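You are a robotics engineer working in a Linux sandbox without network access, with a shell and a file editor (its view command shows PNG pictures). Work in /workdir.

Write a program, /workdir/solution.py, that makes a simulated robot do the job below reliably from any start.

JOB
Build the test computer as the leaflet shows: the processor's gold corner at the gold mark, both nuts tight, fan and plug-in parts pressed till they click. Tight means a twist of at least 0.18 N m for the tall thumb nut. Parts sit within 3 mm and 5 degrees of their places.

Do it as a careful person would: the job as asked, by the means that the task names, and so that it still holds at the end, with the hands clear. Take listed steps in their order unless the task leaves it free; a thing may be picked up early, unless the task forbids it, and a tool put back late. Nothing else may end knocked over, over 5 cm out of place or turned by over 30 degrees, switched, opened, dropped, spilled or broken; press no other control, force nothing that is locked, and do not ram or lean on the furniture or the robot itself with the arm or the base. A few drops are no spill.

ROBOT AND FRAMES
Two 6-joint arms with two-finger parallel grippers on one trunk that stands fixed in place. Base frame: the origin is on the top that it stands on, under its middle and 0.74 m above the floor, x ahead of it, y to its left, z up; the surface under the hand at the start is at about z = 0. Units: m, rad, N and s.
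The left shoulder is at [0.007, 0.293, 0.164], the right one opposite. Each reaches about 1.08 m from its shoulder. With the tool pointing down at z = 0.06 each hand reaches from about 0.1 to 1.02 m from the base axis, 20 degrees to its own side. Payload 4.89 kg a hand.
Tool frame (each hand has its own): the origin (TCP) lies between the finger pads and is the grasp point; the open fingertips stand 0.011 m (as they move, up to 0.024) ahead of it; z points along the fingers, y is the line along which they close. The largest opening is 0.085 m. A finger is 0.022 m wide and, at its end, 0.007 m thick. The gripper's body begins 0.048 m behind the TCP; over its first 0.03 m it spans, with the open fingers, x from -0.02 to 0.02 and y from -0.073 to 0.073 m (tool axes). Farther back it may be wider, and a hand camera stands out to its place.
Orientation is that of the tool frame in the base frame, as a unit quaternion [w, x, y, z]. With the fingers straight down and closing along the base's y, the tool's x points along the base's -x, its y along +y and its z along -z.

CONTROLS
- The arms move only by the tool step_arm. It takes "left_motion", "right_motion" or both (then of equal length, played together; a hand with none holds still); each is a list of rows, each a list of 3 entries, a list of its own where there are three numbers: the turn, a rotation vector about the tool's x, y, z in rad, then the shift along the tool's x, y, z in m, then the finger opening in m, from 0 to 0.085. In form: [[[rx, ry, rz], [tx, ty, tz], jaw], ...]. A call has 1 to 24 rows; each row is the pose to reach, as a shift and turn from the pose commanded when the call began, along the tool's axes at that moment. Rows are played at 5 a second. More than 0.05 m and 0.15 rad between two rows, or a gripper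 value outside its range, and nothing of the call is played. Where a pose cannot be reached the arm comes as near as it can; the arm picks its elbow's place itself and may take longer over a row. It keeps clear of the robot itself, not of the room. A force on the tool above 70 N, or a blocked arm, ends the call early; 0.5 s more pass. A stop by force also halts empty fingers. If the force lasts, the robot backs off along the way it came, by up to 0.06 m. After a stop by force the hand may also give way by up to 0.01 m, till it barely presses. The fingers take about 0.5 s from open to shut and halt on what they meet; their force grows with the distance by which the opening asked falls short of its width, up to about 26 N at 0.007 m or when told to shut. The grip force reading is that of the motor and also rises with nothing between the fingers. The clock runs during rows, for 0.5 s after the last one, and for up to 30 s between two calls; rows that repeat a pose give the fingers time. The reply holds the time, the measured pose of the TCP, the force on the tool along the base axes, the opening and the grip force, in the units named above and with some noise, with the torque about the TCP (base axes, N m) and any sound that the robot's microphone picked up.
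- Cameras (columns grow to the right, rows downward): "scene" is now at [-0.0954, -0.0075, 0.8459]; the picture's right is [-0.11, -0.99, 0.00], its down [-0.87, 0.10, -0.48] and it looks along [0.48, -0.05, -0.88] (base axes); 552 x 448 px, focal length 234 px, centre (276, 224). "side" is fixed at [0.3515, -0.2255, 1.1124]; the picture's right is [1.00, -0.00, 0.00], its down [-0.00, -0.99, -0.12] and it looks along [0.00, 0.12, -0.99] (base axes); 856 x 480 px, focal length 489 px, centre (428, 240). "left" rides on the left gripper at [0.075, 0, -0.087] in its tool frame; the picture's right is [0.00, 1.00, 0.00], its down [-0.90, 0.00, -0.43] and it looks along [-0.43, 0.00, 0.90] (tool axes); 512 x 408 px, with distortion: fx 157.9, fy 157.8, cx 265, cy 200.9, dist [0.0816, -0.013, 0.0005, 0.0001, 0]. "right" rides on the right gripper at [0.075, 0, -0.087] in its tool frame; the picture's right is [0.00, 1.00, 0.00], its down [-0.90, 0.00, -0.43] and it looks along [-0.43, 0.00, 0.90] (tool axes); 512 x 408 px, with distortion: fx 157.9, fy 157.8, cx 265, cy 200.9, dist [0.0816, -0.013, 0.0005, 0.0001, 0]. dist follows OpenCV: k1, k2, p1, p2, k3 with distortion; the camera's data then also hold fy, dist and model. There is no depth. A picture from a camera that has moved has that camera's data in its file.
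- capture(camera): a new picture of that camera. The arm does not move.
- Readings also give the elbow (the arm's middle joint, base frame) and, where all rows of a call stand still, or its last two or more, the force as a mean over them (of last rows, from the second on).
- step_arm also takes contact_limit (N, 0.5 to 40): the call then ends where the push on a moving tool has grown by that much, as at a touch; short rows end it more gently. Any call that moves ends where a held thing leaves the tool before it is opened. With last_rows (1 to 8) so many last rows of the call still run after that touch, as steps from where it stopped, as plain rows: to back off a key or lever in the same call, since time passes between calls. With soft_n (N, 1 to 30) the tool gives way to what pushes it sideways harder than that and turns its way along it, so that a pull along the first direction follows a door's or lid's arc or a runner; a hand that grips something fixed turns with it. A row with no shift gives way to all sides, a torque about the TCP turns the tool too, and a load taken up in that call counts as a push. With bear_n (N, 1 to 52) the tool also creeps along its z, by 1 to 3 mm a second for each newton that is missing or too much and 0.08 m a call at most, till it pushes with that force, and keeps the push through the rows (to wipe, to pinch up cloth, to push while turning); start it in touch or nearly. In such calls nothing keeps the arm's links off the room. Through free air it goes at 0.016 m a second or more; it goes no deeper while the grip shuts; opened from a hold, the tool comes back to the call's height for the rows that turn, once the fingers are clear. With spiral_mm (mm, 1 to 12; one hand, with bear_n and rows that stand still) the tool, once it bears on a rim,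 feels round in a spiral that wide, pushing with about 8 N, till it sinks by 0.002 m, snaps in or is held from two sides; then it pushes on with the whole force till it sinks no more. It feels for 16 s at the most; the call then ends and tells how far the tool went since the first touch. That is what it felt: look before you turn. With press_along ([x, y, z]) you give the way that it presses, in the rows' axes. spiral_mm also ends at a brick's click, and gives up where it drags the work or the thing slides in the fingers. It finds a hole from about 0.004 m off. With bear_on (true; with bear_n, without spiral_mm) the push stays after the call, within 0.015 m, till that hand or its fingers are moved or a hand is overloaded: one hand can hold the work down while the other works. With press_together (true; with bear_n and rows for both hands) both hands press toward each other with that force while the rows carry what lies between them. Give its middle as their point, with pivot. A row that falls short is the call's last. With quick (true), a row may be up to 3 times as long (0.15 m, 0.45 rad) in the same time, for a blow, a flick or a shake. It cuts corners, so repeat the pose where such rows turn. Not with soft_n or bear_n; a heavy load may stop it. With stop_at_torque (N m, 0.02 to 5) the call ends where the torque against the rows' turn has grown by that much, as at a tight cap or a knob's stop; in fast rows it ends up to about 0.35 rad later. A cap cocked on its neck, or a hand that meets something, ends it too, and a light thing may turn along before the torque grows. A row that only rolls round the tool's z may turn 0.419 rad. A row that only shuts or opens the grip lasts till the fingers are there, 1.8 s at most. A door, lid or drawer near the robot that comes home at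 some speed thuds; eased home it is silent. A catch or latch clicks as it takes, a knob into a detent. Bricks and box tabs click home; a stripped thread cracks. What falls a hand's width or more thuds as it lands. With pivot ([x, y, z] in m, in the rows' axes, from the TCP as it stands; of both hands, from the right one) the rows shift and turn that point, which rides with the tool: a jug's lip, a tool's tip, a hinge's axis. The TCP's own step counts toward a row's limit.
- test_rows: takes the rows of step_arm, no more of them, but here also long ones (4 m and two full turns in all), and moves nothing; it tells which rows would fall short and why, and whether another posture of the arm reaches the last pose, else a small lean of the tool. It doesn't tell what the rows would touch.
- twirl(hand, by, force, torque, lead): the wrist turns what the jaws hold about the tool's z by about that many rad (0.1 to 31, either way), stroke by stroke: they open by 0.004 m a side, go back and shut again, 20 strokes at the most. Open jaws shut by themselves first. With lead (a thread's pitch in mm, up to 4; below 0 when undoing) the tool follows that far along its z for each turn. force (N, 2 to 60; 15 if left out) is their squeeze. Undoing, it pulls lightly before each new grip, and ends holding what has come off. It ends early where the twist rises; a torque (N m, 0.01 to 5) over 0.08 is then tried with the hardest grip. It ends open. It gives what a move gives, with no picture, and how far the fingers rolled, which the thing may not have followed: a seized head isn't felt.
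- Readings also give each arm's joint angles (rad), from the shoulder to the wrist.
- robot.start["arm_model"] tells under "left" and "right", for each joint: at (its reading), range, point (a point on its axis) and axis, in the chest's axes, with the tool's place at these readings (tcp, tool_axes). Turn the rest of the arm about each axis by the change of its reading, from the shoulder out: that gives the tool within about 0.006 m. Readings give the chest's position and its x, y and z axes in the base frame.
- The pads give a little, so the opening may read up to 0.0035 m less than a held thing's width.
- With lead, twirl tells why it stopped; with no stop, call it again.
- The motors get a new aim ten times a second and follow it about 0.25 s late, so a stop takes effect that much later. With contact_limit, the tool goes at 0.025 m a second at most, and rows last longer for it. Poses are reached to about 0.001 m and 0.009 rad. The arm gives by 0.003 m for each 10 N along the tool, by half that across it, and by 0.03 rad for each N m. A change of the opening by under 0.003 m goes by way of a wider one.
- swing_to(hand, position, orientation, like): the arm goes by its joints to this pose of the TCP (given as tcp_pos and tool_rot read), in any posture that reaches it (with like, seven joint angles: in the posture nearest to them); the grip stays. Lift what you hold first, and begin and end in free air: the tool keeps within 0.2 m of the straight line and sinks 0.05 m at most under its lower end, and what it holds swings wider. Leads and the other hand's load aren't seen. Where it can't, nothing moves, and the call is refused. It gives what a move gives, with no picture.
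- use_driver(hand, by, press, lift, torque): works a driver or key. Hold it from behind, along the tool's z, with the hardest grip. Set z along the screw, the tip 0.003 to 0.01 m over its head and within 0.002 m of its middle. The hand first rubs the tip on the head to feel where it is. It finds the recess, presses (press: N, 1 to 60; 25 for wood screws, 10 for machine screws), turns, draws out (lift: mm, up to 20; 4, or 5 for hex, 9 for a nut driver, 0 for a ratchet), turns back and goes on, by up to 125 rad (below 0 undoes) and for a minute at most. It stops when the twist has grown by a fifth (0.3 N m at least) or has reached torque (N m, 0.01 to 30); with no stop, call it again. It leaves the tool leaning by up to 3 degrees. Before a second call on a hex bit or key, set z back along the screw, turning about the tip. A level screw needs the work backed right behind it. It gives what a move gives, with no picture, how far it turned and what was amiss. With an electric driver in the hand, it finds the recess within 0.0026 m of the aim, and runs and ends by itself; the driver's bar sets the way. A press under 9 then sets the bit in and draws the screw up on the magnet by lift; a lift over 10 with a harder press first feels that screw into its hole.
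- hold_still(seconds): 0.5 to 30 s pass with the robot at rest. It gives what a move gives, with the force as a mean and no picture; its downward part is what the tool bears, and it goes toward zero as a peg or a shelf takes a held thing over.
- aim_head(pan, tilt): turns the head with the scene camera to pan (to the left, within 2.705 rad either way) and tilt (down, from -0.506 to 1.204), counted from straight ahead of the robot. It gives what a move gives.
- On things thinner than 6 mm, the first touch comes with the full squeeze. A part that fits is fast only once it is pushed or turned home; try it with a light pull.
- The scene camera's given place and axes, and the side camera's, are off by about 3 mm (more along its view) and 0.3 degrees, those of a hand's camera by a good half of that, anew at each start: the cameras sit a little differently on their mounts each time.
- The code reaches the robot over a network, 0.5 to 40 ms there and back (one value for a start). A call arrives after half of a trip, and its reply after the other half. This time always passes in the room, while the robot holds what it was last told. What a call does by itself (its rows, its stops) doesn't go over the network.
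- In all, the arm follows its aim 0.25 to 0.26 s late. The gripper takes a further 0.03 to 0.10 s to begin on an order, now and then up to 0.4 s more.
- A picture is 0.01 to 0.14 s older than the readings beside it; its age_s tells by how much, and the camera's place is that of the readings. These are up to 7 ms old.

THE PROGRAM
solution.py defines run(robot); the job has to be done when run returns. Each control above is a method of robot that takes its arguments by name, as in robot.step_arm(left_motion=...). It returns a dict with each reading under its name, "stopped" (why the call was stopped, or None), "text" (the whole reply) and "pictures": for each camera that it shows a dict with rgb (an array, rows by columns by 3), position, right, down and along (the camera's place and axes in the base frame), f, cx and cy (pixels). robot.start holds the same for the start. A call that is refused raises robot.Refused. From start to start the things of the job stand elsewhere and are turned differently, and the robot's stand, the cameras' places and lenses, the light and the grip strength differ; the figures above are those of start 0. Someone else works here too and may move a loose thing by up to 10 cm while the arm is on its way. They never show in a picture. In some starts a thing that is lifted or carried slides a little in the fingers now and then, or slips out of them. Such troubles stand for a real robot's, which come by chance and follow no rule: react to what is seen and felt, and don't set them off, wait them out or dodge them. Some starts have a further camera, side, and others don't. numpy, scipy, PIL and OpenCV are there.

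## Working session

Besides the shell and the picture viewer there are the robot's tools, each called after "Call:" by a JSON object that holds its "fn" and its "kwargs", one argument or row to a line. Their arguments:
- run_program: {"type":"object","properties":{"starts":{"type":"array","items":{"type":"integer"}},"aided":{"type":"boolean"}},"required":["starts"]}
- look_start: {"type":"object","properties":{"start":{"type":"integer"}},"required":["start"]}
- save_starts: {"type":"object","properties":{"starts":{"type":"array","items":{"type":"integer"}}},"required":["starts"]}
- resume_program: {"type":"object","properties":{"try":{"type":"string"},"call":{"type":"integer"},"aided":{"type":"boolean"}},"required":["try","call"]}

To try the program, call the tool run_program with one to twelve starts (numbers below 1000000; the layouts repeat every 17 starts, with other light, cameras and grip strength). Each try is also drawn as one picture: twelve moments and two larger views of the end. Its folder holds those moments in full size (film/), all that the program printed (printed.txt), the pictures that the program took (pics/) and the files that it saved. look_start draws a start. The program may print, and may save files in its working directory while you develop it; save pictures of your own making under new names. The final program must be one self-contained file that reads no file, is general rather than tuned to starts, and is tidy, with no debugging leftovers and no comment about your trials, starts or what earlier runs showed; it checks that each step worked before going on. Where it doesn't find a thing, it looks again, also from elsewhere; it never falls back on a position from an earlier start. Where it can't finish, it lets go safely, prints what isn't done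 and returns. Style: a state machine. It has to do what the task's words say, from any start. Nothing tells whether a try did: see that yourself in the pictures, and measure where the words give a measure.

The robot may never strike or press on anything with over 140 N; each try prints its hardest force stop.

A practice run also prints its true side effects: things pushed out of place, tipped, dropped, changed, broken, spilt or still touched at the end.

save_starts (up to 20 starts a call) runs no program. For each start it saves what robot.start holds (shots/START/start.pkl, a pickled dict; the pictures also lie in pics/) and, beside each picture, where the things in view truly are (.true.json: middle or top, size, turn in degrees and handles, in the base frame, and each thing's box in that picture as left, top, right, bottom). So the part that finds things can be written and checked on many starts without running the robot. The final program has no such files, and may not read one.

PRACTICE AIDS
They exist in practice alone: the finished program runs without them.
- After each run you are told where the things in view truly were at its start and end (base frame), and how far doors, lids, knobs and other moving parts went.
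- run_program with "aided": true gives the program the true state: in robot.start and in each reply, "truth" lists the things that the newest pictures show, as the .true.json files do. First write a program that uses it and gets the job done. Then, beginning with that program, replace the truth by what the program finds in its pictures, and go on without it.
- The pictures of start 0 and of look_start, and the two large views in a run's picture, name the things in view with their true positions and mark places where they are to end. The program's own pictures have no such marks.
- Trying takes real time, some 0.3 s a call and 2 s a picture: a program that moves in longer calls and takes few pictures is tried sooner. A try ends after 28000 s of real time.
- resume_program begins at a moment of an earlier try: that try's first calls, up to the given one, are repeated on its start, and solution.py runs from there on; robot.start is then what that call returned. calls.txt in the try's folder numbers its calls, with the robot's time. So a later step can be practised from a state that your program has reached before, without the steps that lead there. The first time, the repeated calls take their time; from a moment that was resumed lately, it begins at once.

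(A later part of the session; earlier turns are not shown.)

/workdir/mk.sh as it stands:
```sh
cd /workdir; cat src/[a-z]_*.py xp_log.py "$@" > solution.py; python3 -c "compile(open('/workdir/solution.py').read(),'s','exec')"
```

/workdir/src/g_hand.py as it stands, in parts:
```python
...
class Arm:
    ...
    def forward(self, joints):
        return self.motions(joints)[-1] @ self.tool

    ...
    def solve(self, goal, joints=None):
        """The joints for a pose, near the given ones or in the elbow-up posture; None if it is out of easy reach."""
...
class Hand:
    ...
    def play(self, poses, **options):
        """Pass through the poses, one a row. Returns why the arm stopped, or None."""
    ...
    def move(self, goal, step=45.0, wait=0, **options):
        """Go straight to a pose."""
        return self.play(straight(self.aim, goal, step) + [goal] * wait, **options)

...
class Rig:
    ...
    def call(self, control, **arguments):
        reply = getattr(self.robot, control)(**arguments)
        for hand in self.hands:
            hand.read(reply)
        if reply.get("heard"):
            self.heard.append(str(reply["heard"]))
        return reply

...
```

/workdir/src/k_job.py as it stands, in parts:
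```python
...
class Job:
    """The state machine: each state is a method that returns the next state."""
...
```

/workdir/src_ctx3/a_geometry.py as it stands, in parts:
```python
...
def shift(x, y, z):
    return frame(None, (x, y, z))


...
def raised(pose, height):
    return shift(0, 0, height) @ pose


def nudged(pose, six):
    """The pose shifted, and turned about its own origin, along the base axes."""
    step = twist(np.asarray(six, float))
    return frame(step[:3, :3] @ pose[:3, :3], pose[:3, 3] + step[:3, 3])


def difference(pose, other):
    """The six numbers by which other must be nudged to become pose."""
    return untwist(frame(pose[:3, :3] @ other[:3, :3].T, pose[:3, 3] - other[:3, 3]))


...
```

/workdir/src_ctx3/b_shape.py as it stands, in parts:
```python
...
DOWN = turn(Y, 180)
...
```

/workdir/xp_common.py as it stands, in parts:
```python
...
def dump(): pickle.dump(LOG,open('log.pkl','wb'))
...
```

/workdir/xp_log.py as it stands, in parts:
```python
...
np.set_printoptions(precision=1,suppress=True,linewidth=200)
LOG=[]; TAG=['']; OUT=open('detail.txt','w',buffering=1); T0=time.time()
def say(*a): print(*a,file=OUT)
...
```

```bash
cd /workdir && sed -n 1,110p runs/007_start0/detail.txt | cut -c1-230
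```

```text
survey  #0 t0 real0
    cal 0.79 [330.27, -85.24, -0.02, 0.03, -0.01, 0.05] [[1.2, 1.41, 0.02, -0.17, 0.09, 0.05], [0.31, 2.44, -1.21, -0.18, 0.29, -0.08]]
    stock cooler [177.2 -74.6  19.5]
    stock nut 1 [467.2 145.8  27.4]
    stock nut 2 [386.   81.4  27.3]
    stock fan [366.8 184.8  20. ]
    stock network card [ 573.2 -410.6    5.5]
    stock buzzer [182.   60.9   8.3]
    stock battery [ 356.3 -438.4   18.7]
next_part  #38 t46 real118
inspect processor #38 t46 real118
    measure processor 1.33 [-0.1 -0.2 -0.5 -0.3 -0.4  0.2] ['1.25', '1.39'] tilt 0 [('cessor', [-0.1, -0.5, -0.0], -90.0, 0)]
    measure processor 1.21 [-0.1 -0.2 -0.5 -0.3 -0.4  0.2] ['1.16', '1.24'] tilt 0 [('cessor', [-0.1, -0.5, -0.0], -90.0, 0)]
    measure processor 1.15 [-0.1 -0.2 -0.5 -0.3 -0.4  0.2] ['1.16', '1.12'] tilt 0 [('cessor', [-0.1, -0.5, -0.0], -90.0, 0)]
    measure processor 1.16 [-0.1 -0.2 -0.5 -0.3 -0.4  0.2] ['1.04', '1.26'] tilt 0 [('cessor', [-0.1, -0.5, -0.0], -90.0, 0)]
    measure processor 1.33 [ 0.3 -0.1 -0.4 -1.1 -1.4 -0.5] ['1.24', '1.39'] tilt 0 [('cessor', [-0.1, -0.5, -0.0], -90.0, 0)]
    measure processor 1.22 [ 0.3 -0.1 -0.4 -1.1 -1.4 -0.5] ['1.18', '1.23'] tilt 0 [('cessor', [-0.1, -0.5, -0.0], -90.0, 0)]
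    measure processor 1.15 [ 0.3 -0.1 -0.4 -1.1 -1.4 -0.5] ['1.17', '1.12'] tilt 0 [('cessor', [-0.1, -0.5, -0.0], -90.0, 0)]
    measure processor 1.17 [ 0.3 -0.1 -0.4 -1.1 -1.4 -0.5] ['1.04', '1.27'] tilt 0 [('cessor', [-0.1, -0.5, -0.0], -90.0, 0)]
plan processor #43 t82 real138
    l w38 o54 c6.9+2.1 tip[ 0.  0. -4.] z[ 0.  0. -1.] y[0. 1. 0.] -> l w38 o54 c6.9+5.5 tip[ 0.  0. -4.] z[ 0.  0. -1.] y[0. 1. 0.] 
approach processor #43 t82 real139
    measure processor 1.36 [ 0.   0.   0.1 -0.  -0.2 -0.1] ['1.24', '1.41', '1.37'] tilt 1 [('cessor', [-0.0, -0.5, 0.1], -90.0, 0)]
grasp processor #45 t85 real142
     #46 l t86 [265.9 105.5  66.9]  F [ 0.   0.9 -0.9] T [-0.02, 0.01, 0.0] o53.3 
     #47 l t88 [265.4 105.4  61.7]  F [ 0.1  0.3 -0.1] T [0.01, -0.02, 0.04] o53.3 
     #48 l t88 [264.1 104.5  62.5]  F [0.8 0.7 0.8] T [0.02, -0.03, 0.05] o53.3 
     #49 l t89 [264.1 104.5  62.5]  F [-0.1  0.7  0.2] T [0.03, -0.02, 0.01] o53.3 
     #50 l t90 [264.9 104.4  63.4]  F [ 0.7  0.4 -0.1] T [0.01, -0.03, -0.03] o53.3 
     #51 l t92 [266.1 104.6  38.2]  F [0.  0.1 0.8] T [-0.02, 0.02, 0.0] o53.3 
     #52 l t93 [266.1 104.7  36.2]  F [0.3 0.2 0.6] T [-0.02, -0.02, 0.01] o53.3 
     #53 l t94 [265.2 104.9  36.2]  F [ 0.1 -0.3  0.4] T [0.03, 0.01, -0.03] o53.3 
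     #54 l t95 [264.  104.7  36. ]  F [-1.3 -0.8  0.4] T [0.02, 0.0, -0.01] o53.3 
     #55 l t96 [264.  104.7  35.9]  F [-0.4  0.4  0.3] T [-0.03, 0.02, -0.04] o53.3 
     #56 l t97 [264.2 104.6  36. ]  F [ 0.  -0.2  0.4] T [0.01, -0.02, -0.02] o37.1 
     #57 l t99 [264.1 104.9  66.4]  F [ 0.1 -0.1 -1.1] T [0.01, -0.01, -0.04] o37.1 
carry_over processor #57 t99 real152
aim processor #58 t102 real155
    load True [ 0.7 -0.1 -1.2  0.3  0.6 -0. ] ['0.96'] [('cessor', [-0.5, -0.7, 0.6], -90.0, 1)]
    board [0.0, -0.19, -0.01] [0.0, -0.19, -0.01]
insert processor #59 t102 real157
     #60 l t104 [365.8 -56.5  60.5] [ 0.7  0.9 17.4  0.2 -0.1  0.1] F [-0.3 -0.5 -0.1] T [0.01, -0.01, 0.02] o37.1 
     #61 l t105 [365.5 -57.8  56.9] [ 0.3 -0.4 13.8  0.2 -0.   0.1] F [-0.9 -0.1 -0.7] T [0.04, -0.01, -0.01] o37.1 
     #62 l t106 [365.8 -57.3  57.1] [ 0.6 -0.  14.  -0.4 -0.   0.1] F [-0.4 -0.9 -0.1] T [0.0, -0.02, 0.02] o37.1 
     #63 l t107 [364.7 -57.   56.8] [-0.5  0.4 13.7  0.2 -0.   0.1] F [ 0.3 -0.1 -0.2] T [0.0, -0.01, 0.02] o37.1 
     #64 l t108 [365.9 -57.1  57.8] [ 0.7  0.3 14.7  0.2 -0.  -0.5] F [ 0.5  0.2 -0.5] T [-0.01, -0.01, -0.01] o37.1 
     #65 l t110 [364.8 -58.1  49.3] [-0.4 -0.7  6.2  0.2 -0.  -0.5] F [-1.  -0.1  0.6] T [0.02, 0.0, 0.02] o37.1 ['stopped in row 7 (left hand): the force on the tool changed by as much as was asked; the commanded pose now li']
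     #66 l t110 [364.7 -58.   49. ] [-0.4 -0.6  5.9  0.2 -0.1 -0.3] F [-0.9  1.7  2.3] T [0.01, -0.01, 0.07] o37.1 
     #67 l t111 [364.4 -57.4  47.9] [-0.8  0.   4.8  0.2  0.1 -0.3] F [-3.2  0.5  2.6] T [0.01, 0.05, 0.07] o37.1 
     #68 l t112 [364.4 -57.4  47.9] [-0.8  0.   4.8  0.1 -0.  -0.3] F [-1.6 -0.6  2.7] T [0.03, 0.02, 0.04] o37.1 
     #69 l t113 [364.5 -57.6  47.7] [-0.7 -0.1  4.6  0.3  0.1 -0.3] F [-5.1  1.8  8.1] T [0.1, 0.13, 0.09] o37.1 
     #70 l t114 [365.  -57.1  67.1] [-0.2  0.3 24.   0.2 -0.  -0.5] F [-1.  -0.1 -0.6] T [0.04, 0.0, -0.05] o37.1 
aim processor #70 t114 real168
    load True [ 0.5 -0.  -0.6  0.1  0.4  0.2] ['1.07'] [('cessor', [-1.7, -0.3, 1.9], -90.0, 0)]
    board [-0.14, 0.09, 0.02] [-0.13, -0.1, 0.01]
insert processor #71 t114 real170
     #72 l t116 [365.3 -56.3  60.7] [-0.1  1.  18.2  0.1 -0.2  0.4] F [ 0.  -0.2 -1. ] T [0.02, 0.03, -0.01] o37.1 
     #73 l t117 [365.8 -56.8  57.6] [ 0.4  0.5 15.1  0.1 -0.2  0.4] F [-0.8 -0.3  0.1] T [-0.04, 0.0, -0.02] o37.1 
     #74 l t118 [365.8 -56.4  56.6] [ 0.3  0.9 14.1  0.2  0.4 -0.1] F [-1.   0.3 -0.1] T [0.0, -0.01, -0.08] o37.1 
     #75 l t119 [364.6 -57.3  56.4] [-0.8 -0.2 13.9 -0.5 -0.1 -0.1] F [-0.5 -0.1 -0.3] T [0.0, 0.0, 0.01] o37.1 
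     #76 l t120 [365.6 -57.5  56.5] [ 0.2 -0.2 14.   0.1 -0.1 -0.1] F [0.8 0.2 0.3] T [-0.02, 0.01, 0.0] o37.1 
     #77 l t121 [365.6 -57.5  56.4] [ 0.2 -0.2 13.9  0.1 -0.1 -0.1] F [-0.4 -0.3  0.8] T [-0.02, 0.05, 0.02] o37.1 ['stopped in row 2 (left hand): the force on the tool changed by as much as was asked; the commanded pose now li']
     #78 l t122 [365.6 -57.5  56.4] [ 0.2 -0.2 13.9 -0.1 -0.2 -0.1] F [-0.9  0.7  2.1] T [-0.03, 0.0, 0.03] o37.1 
     #79 l t122 [365.6 -57.5  54. ] [ 0.2 -0.2 11.5  0.1 -0.2 -0.1] F [-0.8  0.  -1.1] T [0.01, -0.02, -0.01] o37.1 
     #80 l t123 [365.6 -57.5  54.1] [ 0.2 -0.2 11.6  0.1 -0.2 -0.1] F [-1.2 -0.7 -1.2] T [-0.03, 0.03, -0.02] o37.1 
     #81 l t124 [365.7 -56.5  52.4] [ 0.3  0.8  9.9  0.1 -0.2 -0.1] F [ 0.1 -0.1  0.1] T [0.02, -0.01, -0.01] o37.1 
     #82 l t125 [365.7 -56.7  51.5] [ 0.3  0.6  9.   0.1 -0.  -0.2] F [-2.2  0.3  0.7] T [0.0, 0.08, -0.04] o37.1 
     #83 l t126 [365.7 -56.8  50.8] [ 0.3  0.5  8.3  0.1 -0.  -0.2] F [-3.6  0.1  0.7] T [-0.02, 0.03, -0.03] o37.1 
     #84 l t127 [365.5 -56.7  50.2] [ 0.1  0.6  7.7  0.1 -0.2 -0.1] F [-0.2 -0.1  0.3] T [0.0, -0.01, -0.01] o37.1 
     #85 l t128 [365.2 -56.6  49.3] [-0.2  0.7  6.8  0.1 -0.2 -0.1] F [-0.6 -0.8  1.6] T [0.06, -0.01, 0.01] o37.1 
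     #86 l t129 [364.9 -56.7  48.8] [-0.5  0.6  6.3  0.1 -0.2  0. ] F [-3.5  0.6  3.5] T [0.11, -0.03, 0.03] o37.1 
     #87 l t130 [364.9 -57.1  48.6] [-0.5  0.2  6.1  0.1 -0.2  0. ] F [-4.8  1.6  4.9] T [0.05, -0.07, 0.04] o37.1 
     #88 l t131 [364.5 -57.2  47.9] [-0.9  0.1  5.4 -0.1  0.1 -0.1] F [-4.3  0.8  6.8] T [0.09, 0.17, -0.02] o37.1 
     #89 l t132 [365.6 -56.9  65.4] [ 0.2  0.4 22.9 -0.1 -0.2 -0.1] F [-0.3  0.4  1. ] T [-0.01, 0.01, 0.0] o37.1 
aim processor #89 t132 real189
    load True [ 0.1  0.  -0.1  0.1  0.1  0.1] ['1.02'] [('cessor', [-1.7, 0.1, 1.7], -90.0, 1)]
    board [0.26, -0.07, 0.0] [0.13, -0.17, 0.01]
insert processor #90 t132 real191
     #91 l t133 [365.8 -56.9  60. ] [ 0.1  0.4 17.6 -0.2 -0.1  0.3] F [ 0.2 -0.9 -0.5] T [0.0, 0.0, 0.0] o37.1 
     #92 l t134 [366.4 -57.3  56.3] [ 0.7  0.  13.9 -0.2 -0.2  0.3] F [ 0.8 -0.4  1.2] T [-0.03, -0.04, 0.0] o37.1 
     #93 l t135 [366.4 -57.3  56.3] [ 0.7  0.  13.9 -0.2 -0.1  0.3] F [ 0.1 -0.6  0.9] T [-0.03, -0.03, 0.01] o37.1 
     #94 l t136 [365.5 -57.4  56.2] [-0.4  0.1 13.8  0.4  0.4 -0.1] F [-0.6 -0.8 -0.3] T [0.0, 0.0, 0.02] o37.1 
     #95 l t137 [365.5 -57.4  56.3] [-0.2 -0.  13.9 -0.2 -0.1 -0.2] F [-0.1  0.  -0.8] T [0.0, -0.03, -0.02] o37.1 
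     #96 l t139 [365.6 -56.7  51.8] [-0.1  0.7  9.4 -0.2 -0.1 -0.2] F [-0.5 -0.9 -0.4] T [-0.02, 0.01, -0.04] o37.1 ['stopped in row 5 (left hand): the force on the tool changed by as much as was asked; the commanded pose now li']
     #97 l t140 [365.7 -57.5  50.7] [-0.  -0.1  8.3 -0.2 -0.1 -0.2] F [-0.4 -0.4  0.1] T [-0.01, -0.02, -0.01] o37.1 
     #98 l t140 [365.5 -57.6  49.6] [-0.2 -0.2  7.2 -0.2 -0.1 -0.2] F [-0.1  0.4  0.1] T [-0.02, 0.01, 0.04] o37.1 
     #99 l t141 [365.2 -57.6  49.1] [-0.5 -0.2  6.7 -0.2 -0.1 -0. ] F [-1.3 -0.5  1. ] T [0.03, -0.02, 0.02] o37.1 
     #100 l t142 [364.7 -57.5  48.2] [-1.  -0.1  5.8 -0.2 -0.1 -0. ] F [-0.9  0.1  1.7] T [0.0, 0.0, 0.02] o37.1 
     #101 l t143 [364.6 -57.5  48. ] [-1.2 -0.1  5.6 -0.   0.  -0.3] F [-3.2  1.   3.7] T [0.05, 0.07, -0.04] o37.1 
     #102 l t144 [364.7 -57.5  47.8] [-1.1 -0.1  5.4 -0.   0.2 -0.3] F [-4.3  0.9  5.8] T [0.1, 0.12, -0.05] o37.1 
     #103 l t145 [364.7 -57.4  47.7] [-1.1 -0.   5.3 -0.   0.2 -0.3] F [-4.7 -2.1  7.6] T [0.1, 0.16, -0.04] o37.1 
     #104 l t146 [365.7 -57.1  65.5] [-0.   0.3 23.1 -0.  -0.1 -0.2] F [-0.4 -0.4 -0.3] T [0.0, -0.05, -0.04] o37.1 
!! processor: it does not go in
recover processor #104 t146 real206
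regrip processor #104 t146 real206
set_down processor #104 t146 real206
     #105 l t149 [416.2 153.3 183.9]  F [0.9 0.9 0.3] T [0.02, 0.02, -0.02] o0.1 ['heard: thud', 'stopped in row 11 (left hand): the held thing left the tool; the commanded pose is now the measured one']
!! processor: the left hand was stopped on its way
recover processor #105 t149 real209
find processor #106 t150 real209
inspect processor #114 t156 real219
    measure processor 0.18 [ 0.2 -0.   0.1 -1.4  1.9  0.2] ['-0.01', '0.36'] tilt 159 []
    measure processor 0.17 [ 0.3  0.1 -0.2 -1.7  1.7 -0. ] ['-0.01', '0.34'] tilt 159 []
    measure processor 0.17 [-0.  -0.1 -0.6 -1.1  3.7  0.2] ['-0.01', '0.34'] tilt 159 []
    measure processor 0.23 [ 0.  -0.  -0.6 -1.   4.  -0.1] ['0.07', '0.37'] tilt 159 []
    measure processor 0.65 [-0.2  0.2  0.9 -0.8  1.   0.4] ['0.66', '0.64'] tilt 166 []
    measure processor 0.49 [-0.2  0.2  0.9 -0.9  1.   0.4] ['0.48', '0.49'] tilt 166 []
    measure processor 0.54 [-0.2  0.2  0.9 -0.8  1.   0.5] ['0.61', '0.46'] tilt 166 []
    measure processor 0.58 [ 0.3  0.4 -0.2 -1.7  0.4  0. ] ['0.50', '0.65'] tilt 167 []
    measure processor 0.60 [-0.7 -0.5 -0.3 -2.6 -0.6 -0.3] ['0.57', '0.63'] tilt 92 []
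```

```bash
cd /workdir && for s in 5 7 13; do echo == $s; grep -A32 -m1 "^carry_over" runs/007_start$s/detail.txt | cut -c1-200; done
```

```text
== 5
carry_over processor #57 t97 real147
aim processor #58 t101 real151
    load True [ 1.5  0.  -0.8  0.1  1.4 -0.2] ['0.34'] [('cessor', [-0.0, 0.9, 1.3], -180.0, 1)]
    board [0.1, -0.02, -0.06] [0.1, -0.02, -0.06]
insert processor #59 t101 real152
     #60 l t103 [263.5  -7.5  62.3] [-1.4 -0.1 18.5  0.  -0.2 -0.1] F [-0.3 -0.5 -0.2] T [-0.04, 0.04, 0.01] o37.8 
     #61 l t104 [264.   -7.5  58.3] [-0.9 -0.1 14.5 -0.1 -0.3 -0.1] F [ 0.2  0.6 -0.1] T [0.04, 0.01, -0.02] o37.8 
     #62 l t105 [264.9  -7.6  57.7] [-0.2 -0.2 13.9  0.   0.3 -0.1] F [-0.4  0.3  0.3] T [0.01, -0.01, -0.01] o37.8 
     #63 l t106 [265.   -7.7  57.7] [-0.1 -0.3 13.9  0.   0.3 -0.1] F [ 0.2  0.4 -1. ] T [-0.01, 0.02, -0.01] o37.8 
     #64 l t107 [264.9  -7.7  57.6] [ 0.  -0.3 13.8 -0.1 -0.3 -0.1] F [-0.3  0.9 -0.8] T [0.02, -0.02, 0.04] o37.8 
     #65 l t108 [265.2  -7.5  56.2] [ 0.3 -0.1 12.4 -0.1 -0.3 -0.1] F [0.4 0.6 1.2] T [0.03, 0.02, 0.02] o37.8 ['stopped in row 3 (left hand): the force on the tool changed by as much as was asked; th
     #66 l t109 [265.3  -7.5  56.1] [ 0.4 -0.1 12.3 -0.1 -0.1 -0.1] F [0.1 0.4 3.9] T [-0.03, 0.06, -0.01] o37.8 
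     #67 l t110 [265.5  -7.5  56. ] [ 0.5 -0.2 12.2 -0.2 -0.  -0.1] F [-3.5  1.6  6.3] T [-0.04, 0.13, -0.05] o37.8 
     #68 l t111 [265.4  -6.7  67.3] [ 0.5  0.7 23.5  0.1 -0.3 -0.1] F [-0.2 -0.6  0.3] T [-0.04, -0.02, -0.01] o37.8 
aim processor #68 t111 real161
    load True [ 0.1 -0.  -0.2  0.   0.  -0. ] ['0.50'] [('cessor', [0.5, 0.9, 1.4], 180.0, 1)]
    board [-0.1, -0.17, 0.04] [-0.0, -0.19, -0.02]
insert processor #69 t111 real162
     #70 l t112 [264.9  -7.2  61.9] [ 0.1  0.4 18.3  0.1 -0.2  0.4] F [-0.7 -0.1  0.4] T [-0.01, 0.03, -0.02] o37.8 
     #71 l t114 [265.3  -7.1  56.9] [ 0.5  0.5 13.3  0.1 -0.2  0.4] F [ 0.1 -0.2 -0.2] T [0.0, 0.03, 0.02] o37.8 
     #72 l t114 [265.   -8.2  57.6] [ 0.  -0.5 14.   0.2  0.3 -0.1] F [-0.4  0.   0.1] T [-0.03, 0.04, 0.01] o37.8 
     #73 l t115 [265.2  -7.2  57.5] [ 0.4  0.4 13.9 -0.  -0.2 -0.1] F [-0.1  0.1  0.3] T [-0.01, -0.01, 0.02] o37.8 
     #74 l t116 [265.1  -8.   58.1] [ 0.1 -0.4 14.5  0.   0.3 -0.1] F [-0.3  0.5  0.4] T [0.01, 0.01, -0.02] o37.8 
     #75 l t117 [265.   -7.5  56.5] [ 0.   0.1 12.9  0.   0.3 -0.1] F [-0.8  0.1 -0.1] T [-0.02, -0.05, 0.0] o37.8 ['stopped in row 3 (left hand): the force on the tool changed by as much as was asked
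     #76 l t118 [265.   -7.5  56.4] [ 0.1  0.1 12.8 -0.   0.2 -0.1] F [-0.3  1.1  2.1] T [0.01, -0.03, -0.04] o37.8 
     #77 l t119 [265.   -7.5  56.3] [ 0.1  0.1 12.7 -0.   0.1 -0.1] F [-1.5  1.5  5.4] T [-0.02, -0.13, 0.0] o37.8 
     #78 l t120 [265.   -7.5  56.2] [ 0.1  0.1 12.6 -0.1 -0.  -0.2] F [-1.9  1.8  7.7] T [-0.05, -0.15, -0.05] o37.8 
     #79 l t121 [264.7  -7.3  66.8] [-0.3  0.3 23.2  0.   0.3 -0.1] F [ 0.4  0.7 -0.6] T [0.01, 0.01, 0.0] o37.8 
aim processor #79 t121 real172
    load True [-0.  -0.   0.  -0.   0.1  0. ] ['0.44'] [('cessor', [-0.3, 1.3, 1.6], 180.0, 1)]
    board [0.08, 0.1, 0.01] [0.07, -0.09, -0.01]
insert processor #80 t121 real173
     #81 l t122 [264.4  -7.3  61.3] [-0.5  0.2 17.7  0.2 -0.3  0.3] F [-0.1 -1.3 -0.5] T [-0.02, -0.01, 0.01] o37.8 
== 7
carry_over processor #55 t98 real148
aim processor #56 t100 real151
    load True [ 0.9  0.2 -1.4 -0.5  1.2  0.2] ['1.14'] [('cessor', [-0.9, 0.2, 1.0], -90.0, 2)]
    board [0.12, 0.15, 0.05] [0.12, 0.15, 0.05]
insert processor #57 t100 real153
     #58 l t102 [364.7 -57.1  61.3] [-0.8 -0.1 17.9  0.1 -0.1  0. ] F [ 0.9 -0.2 -0.4] T [-0.02, -0.01, 0.02] o37.2 
     #59 l t104 [364.5 -56.9  57.7] [-1.   0.1 14.3  0.1 -0.1  0. ] F [-0.3 -0.5  0. ] T [0.0, 0.0, 0.03] o37.2 
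     #60 l t104 [366.2 -57.2  57.5] [ 0.7 -0.2 14.1  0.1 -0.1  0. ] F [-0.7  0.9 -1.1] T [0.02, -0.02, -0.01] o37.2 
     #61 l t105 [365.7 -57.6  57.4] [ 0.1 -0.7 14.  -0.2  0.1  0. ] F [ 0.6  0.3 -0.2] T [-0.01, 0.01, 0.0] o37.2 
     #62 l t106 [365.5 -55.9  57.5] [-0.1  1.  14.1 -0.2  0.1  0. ] F [-0.3  0.   0.5] T [0.01, -0.04, -0.02] o37.2 
     #63 l t108 [365.7 -56.4  50.7] [ 0.1  0.5  7.3 -0.3  0.2 -0.1] F [-1.3 -1.4  0.9] T [-0.02, 0.03, -0.04] o37.2 ['stopped in row 6 (left hand): the force on the tool changed by as much as was aske
     #64 l t109 [365.4 -56.4  50.2] [-0.2  0.5  6.8 -0.3  0.2 -0. ] F [-2.3 -0.2  1.3] T [-0.03, -0.01, -0.05] o37.2 
     #65 l t110 [365.  -56.5  50.1] [-0.6  0.4  6.7 -0.3  0.2 -0.1] F [-3.5  0.5  2.7] T [-0.05, 0.01, -0.07] o37.2 
     #66 l t111 [364.8 -56.7  49.6] [-0.8  0.2  6.2 -0.3  0.2 -0.1] F [-5.3  1.6  5. ] T [-0.06, 0.0, -0.06] o37.2 
     #67 l t112 [364.9 -56.6  48. ] [-0.7  0.3  4.6 -0.4  0.3 -0.1] F [-4.3 -0.7  4.2] T [-0.08, 0.09, -0.01] o37.2 
     #68 l t113 [364.9 -56.6  47.9] [-0.7  0.3  4.5 -0.3  0.3 -0.1] F [-3.9  1.9  8. ] T [-0.06, 0.16, -0.04] o37.2 
     #69 l t114 [365.9 -56.2  67.2] [ 0.3  0.7 23.8 -0.2  0.1  0. ] F [ 0.4 -0.8 -0.4] T [-0.02, -0.03, -0.02] o37.2 
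aim processor #69 t114 real165
    load True [ 0.4  0.  -0.4 -0.3  0.4 -0.1] ['1.07'] [('cessor', [-1.9, -0.4, 1.7], -90.0, 1)]
    board [-0.05, -0.42, -0.0] [0.07, -0.26, 0.05]
insert processor #70 t114 real166
     #71 l t115 [365.9 -57.1  61. ] [ 0.2  0.3 18.   0.1  0.1  0.1] F [-1.2 -0.6 -0.5] T [-0.01, 0.01, -0.02] o37.2 
     #72 l t116 [365.8 -57.4  56.8] [ 0.1 -0.  13.8  0.1  0.1  0.1] F [ 1.1  0.7 -0.4] T [0.01, 0.01, -0.01] o37.2 
     #73 l t117 [365.8 -57.5  56.5] [ 0.1 -0.1 13.5  0.1  0.1  0.1] F [-0.5 -0.3 -0.1] T [0.01, -0.02, 0.0] o37.2 ['stopped in row 2 (left hand): the force on the tool changed by as much as was asked;
     #74 l t118 [365.8 -57.6  56.4] [ 0.1 -0.2 13.4  0.3  0.1  0.1] F [-0.5  0.6  2. ] T [0.09, 0.03, -0.02] o37.2 
     #75 l t119 [365.8 -57.6  56.3] [ 0.1 -0.2 13.3  0.4 -0.1  0.2] F [-2.1  1.1  5.2] T [0.11, -0.01, 0.03] o37.2 
     #76 l t120 [365.9 -57.4  56.1] [ 0.2  0.1 13.1  0.5 -0.1  0.2] F [-2.2  1.6  7.9] T [0.18, -0.04, 0.02] o37.2 
     #77 l t121 [365.9 -57.4  66.7] [ 0.2 -0.  23.7  0.1  0.1  0.1] F [ 0.2 -0.1  0.2] T [0.01, -0.01, -0.02] o37.2 
aim processor #77 t121 real173
    load True [ 0.1  0.  -0.1 -0.3  0.1 -0.1] ['0.98'] [('cessor', [-1.8, 0.4, 2.3], -90.0, 1)]
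    board [-0.01, -0.12, 0.01] [0.06, -0.38, 0.05]
insert processor #78 t121 real175
     #79 l t122 [365.6 -57.3  60.1] [-0.   0.1 17.1 -0.  -0.3  0.1] F [0.  0.1 0.2] T [0.0, -0.02, 0.02] o37.2 
== 13
carry_over processor #57 t98 real150
aim processor #58 t100 real153
    load True [ 0.5 -0.  -2.6 -0.3 -1.   0.3] ['1.10'] [('cessor', [-0.7, -0.2, 1.2], -90.0, 1)]
    board [-0.16, 0.0, 0.03] [-0.16, 0.0, 0.03]
insert processor #59 t100 real154
     #60 l t102 [365.2 -57.4  60.1] [-0.2 -0.5 18.3 -0.2 -0.1  0.1] F [ 0.   0.4 -0.6] T [0.01, 0.01, 0.01] o37.5 
     #61 l t104 [365.  -57.3  56. ] [-0.4 -0.4 14.2 -0.2 -0.1  0.1] F [-1.1  0.4 -1.5] T [0.02, -0.01, 0.0] o37.5 
     #62 l t105 [365.8 -57.3  56.1] [ 0.4 -0.3 14.3  0.2 -0.1 -0. ] F [ 0.1 -0.1  0.3] T [-0.05, 0.0, -0.01] o37.5 
     #63 l t106 [365.8 -57.3  56.1] [ 0.4 -0.3 14.3  0.2 -0.2 -0. ] F [1.3 0.6 0. ] T [0.01, 0.02, -0.01] o37.5 
     #64 l t106 [365.4 -56.5  55.9] [-0.   0.4 14.1 -0.2 -0.1  0.1] F [0.3 0.4 0.1] T [0.01, 0.0, 0.01] o37.5 
     #65 l t108 [365.3 -56.7  47.9] [-0.1  0.2  6.1 -0.2 -0.1  0.1] F [-0.1  0.4  0.9] T [0.03, -0.03, 0.01] o37.5 ['stopped in row 7 (left hand): the force on the tool changed by as much as was asked
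     #66 l t109 [365.3 -56.8  47.9] [-0.1  0.1  6.1 -0.1 -0.1  0.1] F [-1.4  0.7  3.3] T [0.07, 0.01, -0.01] o37.5 
     #67 l t110 [365.3 -56.7  47.9] [-0.1  0.2  6.1 -0.4 -0.1  0.1] F [-1.6 -2.4  5.6] T [0.02, 0.02, 0.0] o37.5 
     #68 l t111 [365.3 -56.8  47.9] [-0.1  0.1  6.1 -0.1 -0.2  0.1] F [-1.3  1.2  7.3] T [0.11, -0.01, -0.03] o37.5 
     #69 l t112 [365.8 -56.5  64.4] [ 0.4  0.4 22.6 -0.2 -0.1  0.1] F [-0.1  0.1 -0.5] T [-0.01, 0.0, -0.01] o37.5 
aim processor #69 t112 real164
    load True [ 0.5  0.1  0.  -0.6  2.1 -0.1] ['1.20'] [('cessor', [-1.1, 0.4, 1.7], -90.0, 2)]
    board [0.04, -0.15, 0.02] [-0.12, -0.14, 0.05]
insert processor #70 t112 real166
     #71 l t114 [365.5 -56.7  60.6] [ 0.1  0.4 18.7  0.2  0.1 -0.4] F [ 0.2  0.6 -0.3] T [0.0, 0.03, 0.0] o37.5 
     #72 l t115 [365.5 -56.7  55.8] [ 0.1  0.4 13.9  0.2  0.1 -0.4] F [-0.1  0.3 -0.1] T [-0.02, -0.01, 0.02] o37.5 
     #73 l t116 [365.5 -56.7  55.8] [ 0.1  0.4 13.9  0.2  0.1  0. ] F [-0.3  0.   0.9] T [-0.01, 0.01, -0.01] o37.5 
     #74 l t117 [365.5 -56.7  55.7] [ 0.1  0.2 13.8 -0.2  0.2  0. ] F [-1.2  0.4 -0.5] T [-0.01, 0.04, -0.01] o37.5 
     #75 l t118 [365.4 -57.7  56.5] [-0.  -0.8 14.6 -0.2  0.2  0. ] F [ 0.8  0.  -1. ] T [0.01, 0.0, 0.0] o37.5 
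     #76 l t119 [365.3 -57.4  49.5] [ 0.  -0.5  7.6 -0.2 -0.2  0. ] F [-0.6  0.1  0.2] T [0.06, 0.0, -0.02] o37.5 ['stopped in row 6 (left hand): the force on the tool changed by as much as was asked;
     #77 l t120 [365.3 -57.3  49.4] [ 0.  -0.3  7.5 -0.1 -0.2  0. ] F [-0.6  0.6  3.2] T [0.03, 0.0, 0.0] o37.5 
     #78 l t121 [365.3 -57.4  49.2] [-0.1 -0.4  7.3 -0.   0.   0.2] F [-1.2  0.4  5.6] T [0.14, 0.11, -0.03] o37.5 
     #79 l t122 [365.3 -57.4  49.2] [-0.  -0.4  7.3  0.  -0.1  0. ] F [-1.2  0.3  5.1] T [0.1, 0.05, 0.0] o37.5 
     #80 l t123 [365.4 -57.5  49.2] [ 0.  -0.5  7.3  0.   0.   0. ] F [-1.9  1.2  8.1] T [0.16, 0.14, 0.0] o37.5 
     #81 l t124 [365.4 -57.3  64.2] [ 0.1 -0.3 22.3 -0.1 -0.1  0. ] F [ 0.3  0.5 -0.4] T [0.0, 0.02, 0.0] o37.5 
aim processor #81 t124 real178
    load True [ 0.  -0.   0.   0.  -0.  -0.1] ['1.10'] [('cessor', [-1.2, -0.5, 1.7], -90.0, 1)]
    board [-0.01, 0.11, -0.04] [-0.12, -0.04, 0.0]
```

```bash
cd /workdir && cat > xp3.py <<'EOF'

def run(robot):
    job=Job(robot); job.rig.job=job; rig=job.rig; h=rig.left; arm=h.arm; R=[]
    h.move(raised(h.aim,60)); h.move(shift(365,20,300)@DOWN); h.move(shift(365,0,130)@DOWN,wait=2)
    q0=arm.solve(h.aim,h.joints); A=h.aim; F0=arm.forward(q0)
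    def pose(dq): return nudged(A,difference(arm.forward(q0+np.radians(dq)),F0))
    def rec(tag,dq): R.append((tag,np.array(dq,float),h.tool.copy(),h.joints.copy(),rig.last['time_s']))
    def go(tag,seq,wait=0):
        h.play([pose(np.array(d,float)) for d in seq]+[pose(np.array(seq[-1],float))]*wait); rec(tag,seq[-1])
    u=np.array([.02,.02,.02,.05,.05,.05]); rec('start',0*u)
    for k in list(range(1,16))+list(range(14,-16,-1))+list(range(-14,1)): go('sweep',[k*u])
    for k in range(4): rig.call('hold_still',seconds=2); rec('hold',0*u)
    for amp in (5,10,20,50):
        for sgn in (1,-1):
            go('out%d'%amp,[sgn*amp*u],1); go('step%d'%amp,[0*u],1)
            go('out%d'%amp,[sgn*amp*u],1); go('ramp%d'%amp,[sgn*amp*u*t for t in (.6,.35,.2,.1,.04,0)],1)
    for amp in (10,20):
        for sgn in (1,-1):
            for dec in (.6,.8):
                go('degauss%d %.1f'%(amp,dec),[sgn*amp*u*(-dec)**k for k in range(10) for _ in range(2)]+[0*u],1)
    pickle.dump(dict(R=R,q0=q0,A=A,start={k:v for k,v in robot.start.items() if k!='pictures'}),open('fine.pkl','wb'))
EOF
sh mk.sh xp3.py; grep -A12 -m1 "^inspect proc" runs/007_start5/detail.txt | cut -c1-200
```

```text
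inspect processor #38 t45 real114
    measure processor 1.12 [ 0.4 -0.2  0.4  0.1  0.  -0.3] ['1.23', '0.99'] tilt 0 [('cessor', [0.1, -0.2, 0.7], -90.0, 0)]
    measure processor 1.14 [ 0.4 -0.2  0.3  0.1  0.  -0.3] ['1.28', '0.98'] tilt 0 [('cessor', [0.1, -0.2, 0.6], -90.0, 0)]
    measure processor 1.12 [ 0.4 -0.2  0.4  0.1  0.  -0.3] ['1.30', '0.94'] tilt 0 [('cessor', [0.1, -0.2, 0.7], -90.0, 0)]
    measure processor 1.09 [ 0.4 -0.2  0.3  0.1  0.  -0.3] ['1.16', '1.00'] tilt 0 [('cessor', [0.1, -0.2, 0.6], -90.0, 0)]
    measure processor 1.12 [ 0.3  0.2 -0.1  0.5 -1.  -0.3] ['1.23', '0.99'] tilt 0 [('cessor', [0.1, -0.2, 0.7], -90.0, 0)]
    measure processor 1.14 [ 0.3  0.2 -0.1  0.5 -1.  -0.3] ['1.28', '0.98'] tilt 0 [('cessor', [0.1, -0.2, 0.7], -90.0, 0)]
    measure processor 1.12 [ 0.3  0.2 -0.1  0.5 -1.  -0.3] ['1.30', '0.93'] tilt 0 [('cessor', [0.1, -0.2, 0.7], -90.0, 0)]
    measure processor 1.09 [ 0.3  0.2 -0.1  0.5 -1.  -0.3] ['1.16', '1.00'] tilt 0 [('cessor', [0.1, -0.2, 0.7], -90.0, 0)]
plan processor #43 t81 real134
    l w38 o54 c6.9+1.9 tip[ 0.  0. -4.] z[ 0.  0. -1.] y[1. 0. 0.] -> l w38 o54 c6.9+5.3 tip[ 0.  0. -4.] z[ 0.  0. -1.] y[1. 0. 0.] 
approach processor #43 t81 real135
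    measure processor 1.16 [-0.   0.   0.  -0.1 -0.3  0.1] ['1.28', '0.98', '1.19'] tilt 0 [('cessor', [0.1, -0.2, 0.7], -90.0, 0)]
```

Call:
{"fn": "run_program", "kwargs": {
  "starts": [0]
}}

```text
start 0: the program crashed; ended at 1 s after 1 calls; force stops 0; side effects: none; picture: runs/008_start0/film.png
truly, at the start (base frame, m): salvaged processor middle [0.265, 0.105, 0.02], turned -90.0 degrees; copper block middle [0.265, 0.175, 0.022], turned -90.0 degrees; finned cooler middle [0.176, -0.074, 0.019], turned -108.0 degrees; backup battery middle [0.356, -0.438, 0.019], turned -13.0 degrees; tall thumb nut middle [0.386, 0.081, 0.027], turned -56.0 degrees; tall thumb nut middle [0.467, 0.146, 0.027], turned 148.0 degrees; cooling fan middle [0.367, 0.185, 0.021], turned -54.0 degrees; memory module middle [0.315, -0.314, 0.025], turned -90.0 degrees; memory module middle [0.315, -0.274, 0.025], turned -90.0 degrees; memory module middle [0.315, -0.354, 0.025], turned -90.0 degrees; memory module middle [0.315, -0.394, 0.025], turned -90.0 degrees; network card middle [0.573, -0.411, 0.006], turned 25.0 degrees; buzzer middle [0.182, 0.061, 0.008], turned 117.0 degrees; disk drive middle [0.45, 0.24, 0.058], turned -90.0 degrees; leaflet middle [0.65, -0.057, 0.133], turned -91.0 degrees; computer kitting board middle [0.375, -0.085, 0.016], turned -90.0 degrees
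truly, at the end (base frame, m): salvaged processor middle [0.265, 0.105, 0.02], turned -90.0 degrees; copper block middle [0.265, 0.175, 0.022], turned -90.0 degrees; finned cooler middle [0.176, -0.074, 0.019], turned -108.0 degrees; backup battery middle [0.356, -0.438, 0.019], turned -13.0 degrees; tall thumb nut middle [0.386, 0.081, 0.027], turned -56.0 degrees; tall thumb nut middle [0.467, 0.146, 0.027], turned 148.0 degrees; cooling fan middle [0.367, 0.185, 0.021], turned -54.0 degrees; memory module middle [0.315, -0.314, 0.025], turned -90.0 degrees; memory module middle [0.315, -0.274, 0.025], turned -90.0 degrees; memory module middle [0.315, -0.354, 0.025], turned -90.0 degrees; memory module middle [0.315, -0.394, 0.025], turned -90.0 degrees; network card middle [0.573, -0.411, 0.006], turned 25.0 degrees; buzzer middle [0.182, 0.061, 0.008], turned 117.0 degrees; disk drive middle [0.45, 0.24, 0.058], turned -90.0 degrees; leaflet middle [0.65, -0.057, 0.133], turned -91.0 degrees; computer kitting board middle [0.375, -0.085, 0.016], turned -90.0 degrees
Traceback (most recent call last):
  File "solution.py", line 2076, in run
    h.move(raised(h.aim,60)); h.move(shift(365,20,300)@DOWN); h.move(shift(365,0,130)@DOWN,wait=2)
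    ~~~~~~^^^^^^^^^^^^^^^^^^
  File "solution.py", line 1084, in move
    return self.play(straight(self.aim, goal, step) + [goal] * wait, **options)
           ~~~~~~~~~^^^^^^^^^^^^^^^^^^^^^^^^^^^^^^^^^^^^^^^^^^^^^^^^^^^^^^^^^^^
  File "solution.py", line 1075, in play
    reply = self.rig.call("step_arm", **{self.side + "_motion": self.rows(some)}, **options)
  File "solution.py", line 2021, in call
    if extra or TAG[0].split()[0] in('insert','push_home','screw','release','thumb','grasp','hand_over') or max(abs(h.force))>4:
                ~~~~~~~~~~~~~~^^^
IndexError: list index out of range
```

```bash
cd /workdir && sed -i "s/TAG=\[''\]/TAG=['start']/" xp_log.py && sh mk.sh xp3.py
```

```text
(no output)
```

Call:
{"fn": "run_program", "kwargs": {
  "starts": [0],
  "aided": true
}}

```text
start 0: the program ran to its end; ended at 136 s after 107 calls; force stops 0; side effects: none; picture: runs/009_start0/film.png
truly, at the start (base frame, m): salvaged processor middle [0.265, 0.105, 0.02], turned -90.0 degrees; copper block middle [0.265, 0.175, 0.022], turned -90.0 degrees; finned cooler middle [0.176, -0.074, 0.019], turned -108.0 degrees; backup battery middle [0.356, -0.438, 0.019], turned -13.0 degrees; tall thumb nut middle [0.386, 0.081, 0.027], turned -56.0 degrees; tall thumb nut middle [0.467, 0.146, 0.027], turned 148.0 degrees; cooling fan middle [0.367, 0.185, 0.021], turned -54.0 degrees; memory module middle [0.315, -0.314, 0.025], turned -90.0 degrees; memory module middle [0.315, -0.274, 0.025], turned -90.0 degrees; memory module middle [0.315, -0.354, 0.025], turned -90.0 degrees; memory module middle [0.315, -0.394, 0.025], turned -90.0 degrees; network card middle [0.573, -0.411, 0.006], turned 25.0 degrees; buzzer middle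 [0.182, 0.061, 0.008], turned 117.0 degrees; disk drive middle [0.45, 0.24, 0.058], turned -90.0 degrees; leaflet middle [0.65, -0.057, 0.133], turned -91.0 degrees; computer kitting board middle [0.375, -0.085, 0.016], turned -90.0 degrees
truly, at the end (base frame, m): salvaged processor middle [0.265, 0.105, 0.02], turned -90.0 degrees; copper block middle [0.265, 0.175, 0.022], turned -90.0 degrees; finned cooler middle [0.176, -0.074, 0.019], turned -108.0 degrees; backup battery middle [0.356, -0.438, 0.019], turned -13.0 degrees; tall thumb nut middle [0.386, 0.081, 0.027], turned -56.0 degrees; tall thumb nut middle [0.467, 0.146, 0.027], turned 148.0 degrees; cooling fan middle [0.367, 0.185, 0.021], turned -54.0 degrees; memory module middle [0.315, -0.314, 0.025], turned -90.0 degrees; memory module middle [0.315, -0.274, 0.025], turned -90.0 degrees; memory module middle [0.315, -0.354, 0.025], turned -90.0 degrees; memory module middle [0.315, -0.394, 0.025], turned -90.0 degrees; network card middle [0.573, -0.411, 0.006], turned 25.0 degrees; buzzer middle [0.182, 0.061, 0.008], turned 117.0 degrees; disk drive middle [0.45, 0.24, 0.058], turned -90.0 degrees; computer test bed middle [0.33, -0.085, 0.031], turned -90.0 degrees; computer kitting board middle [0.375, -0.085, 0.016], turned -90.0 degrees
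```

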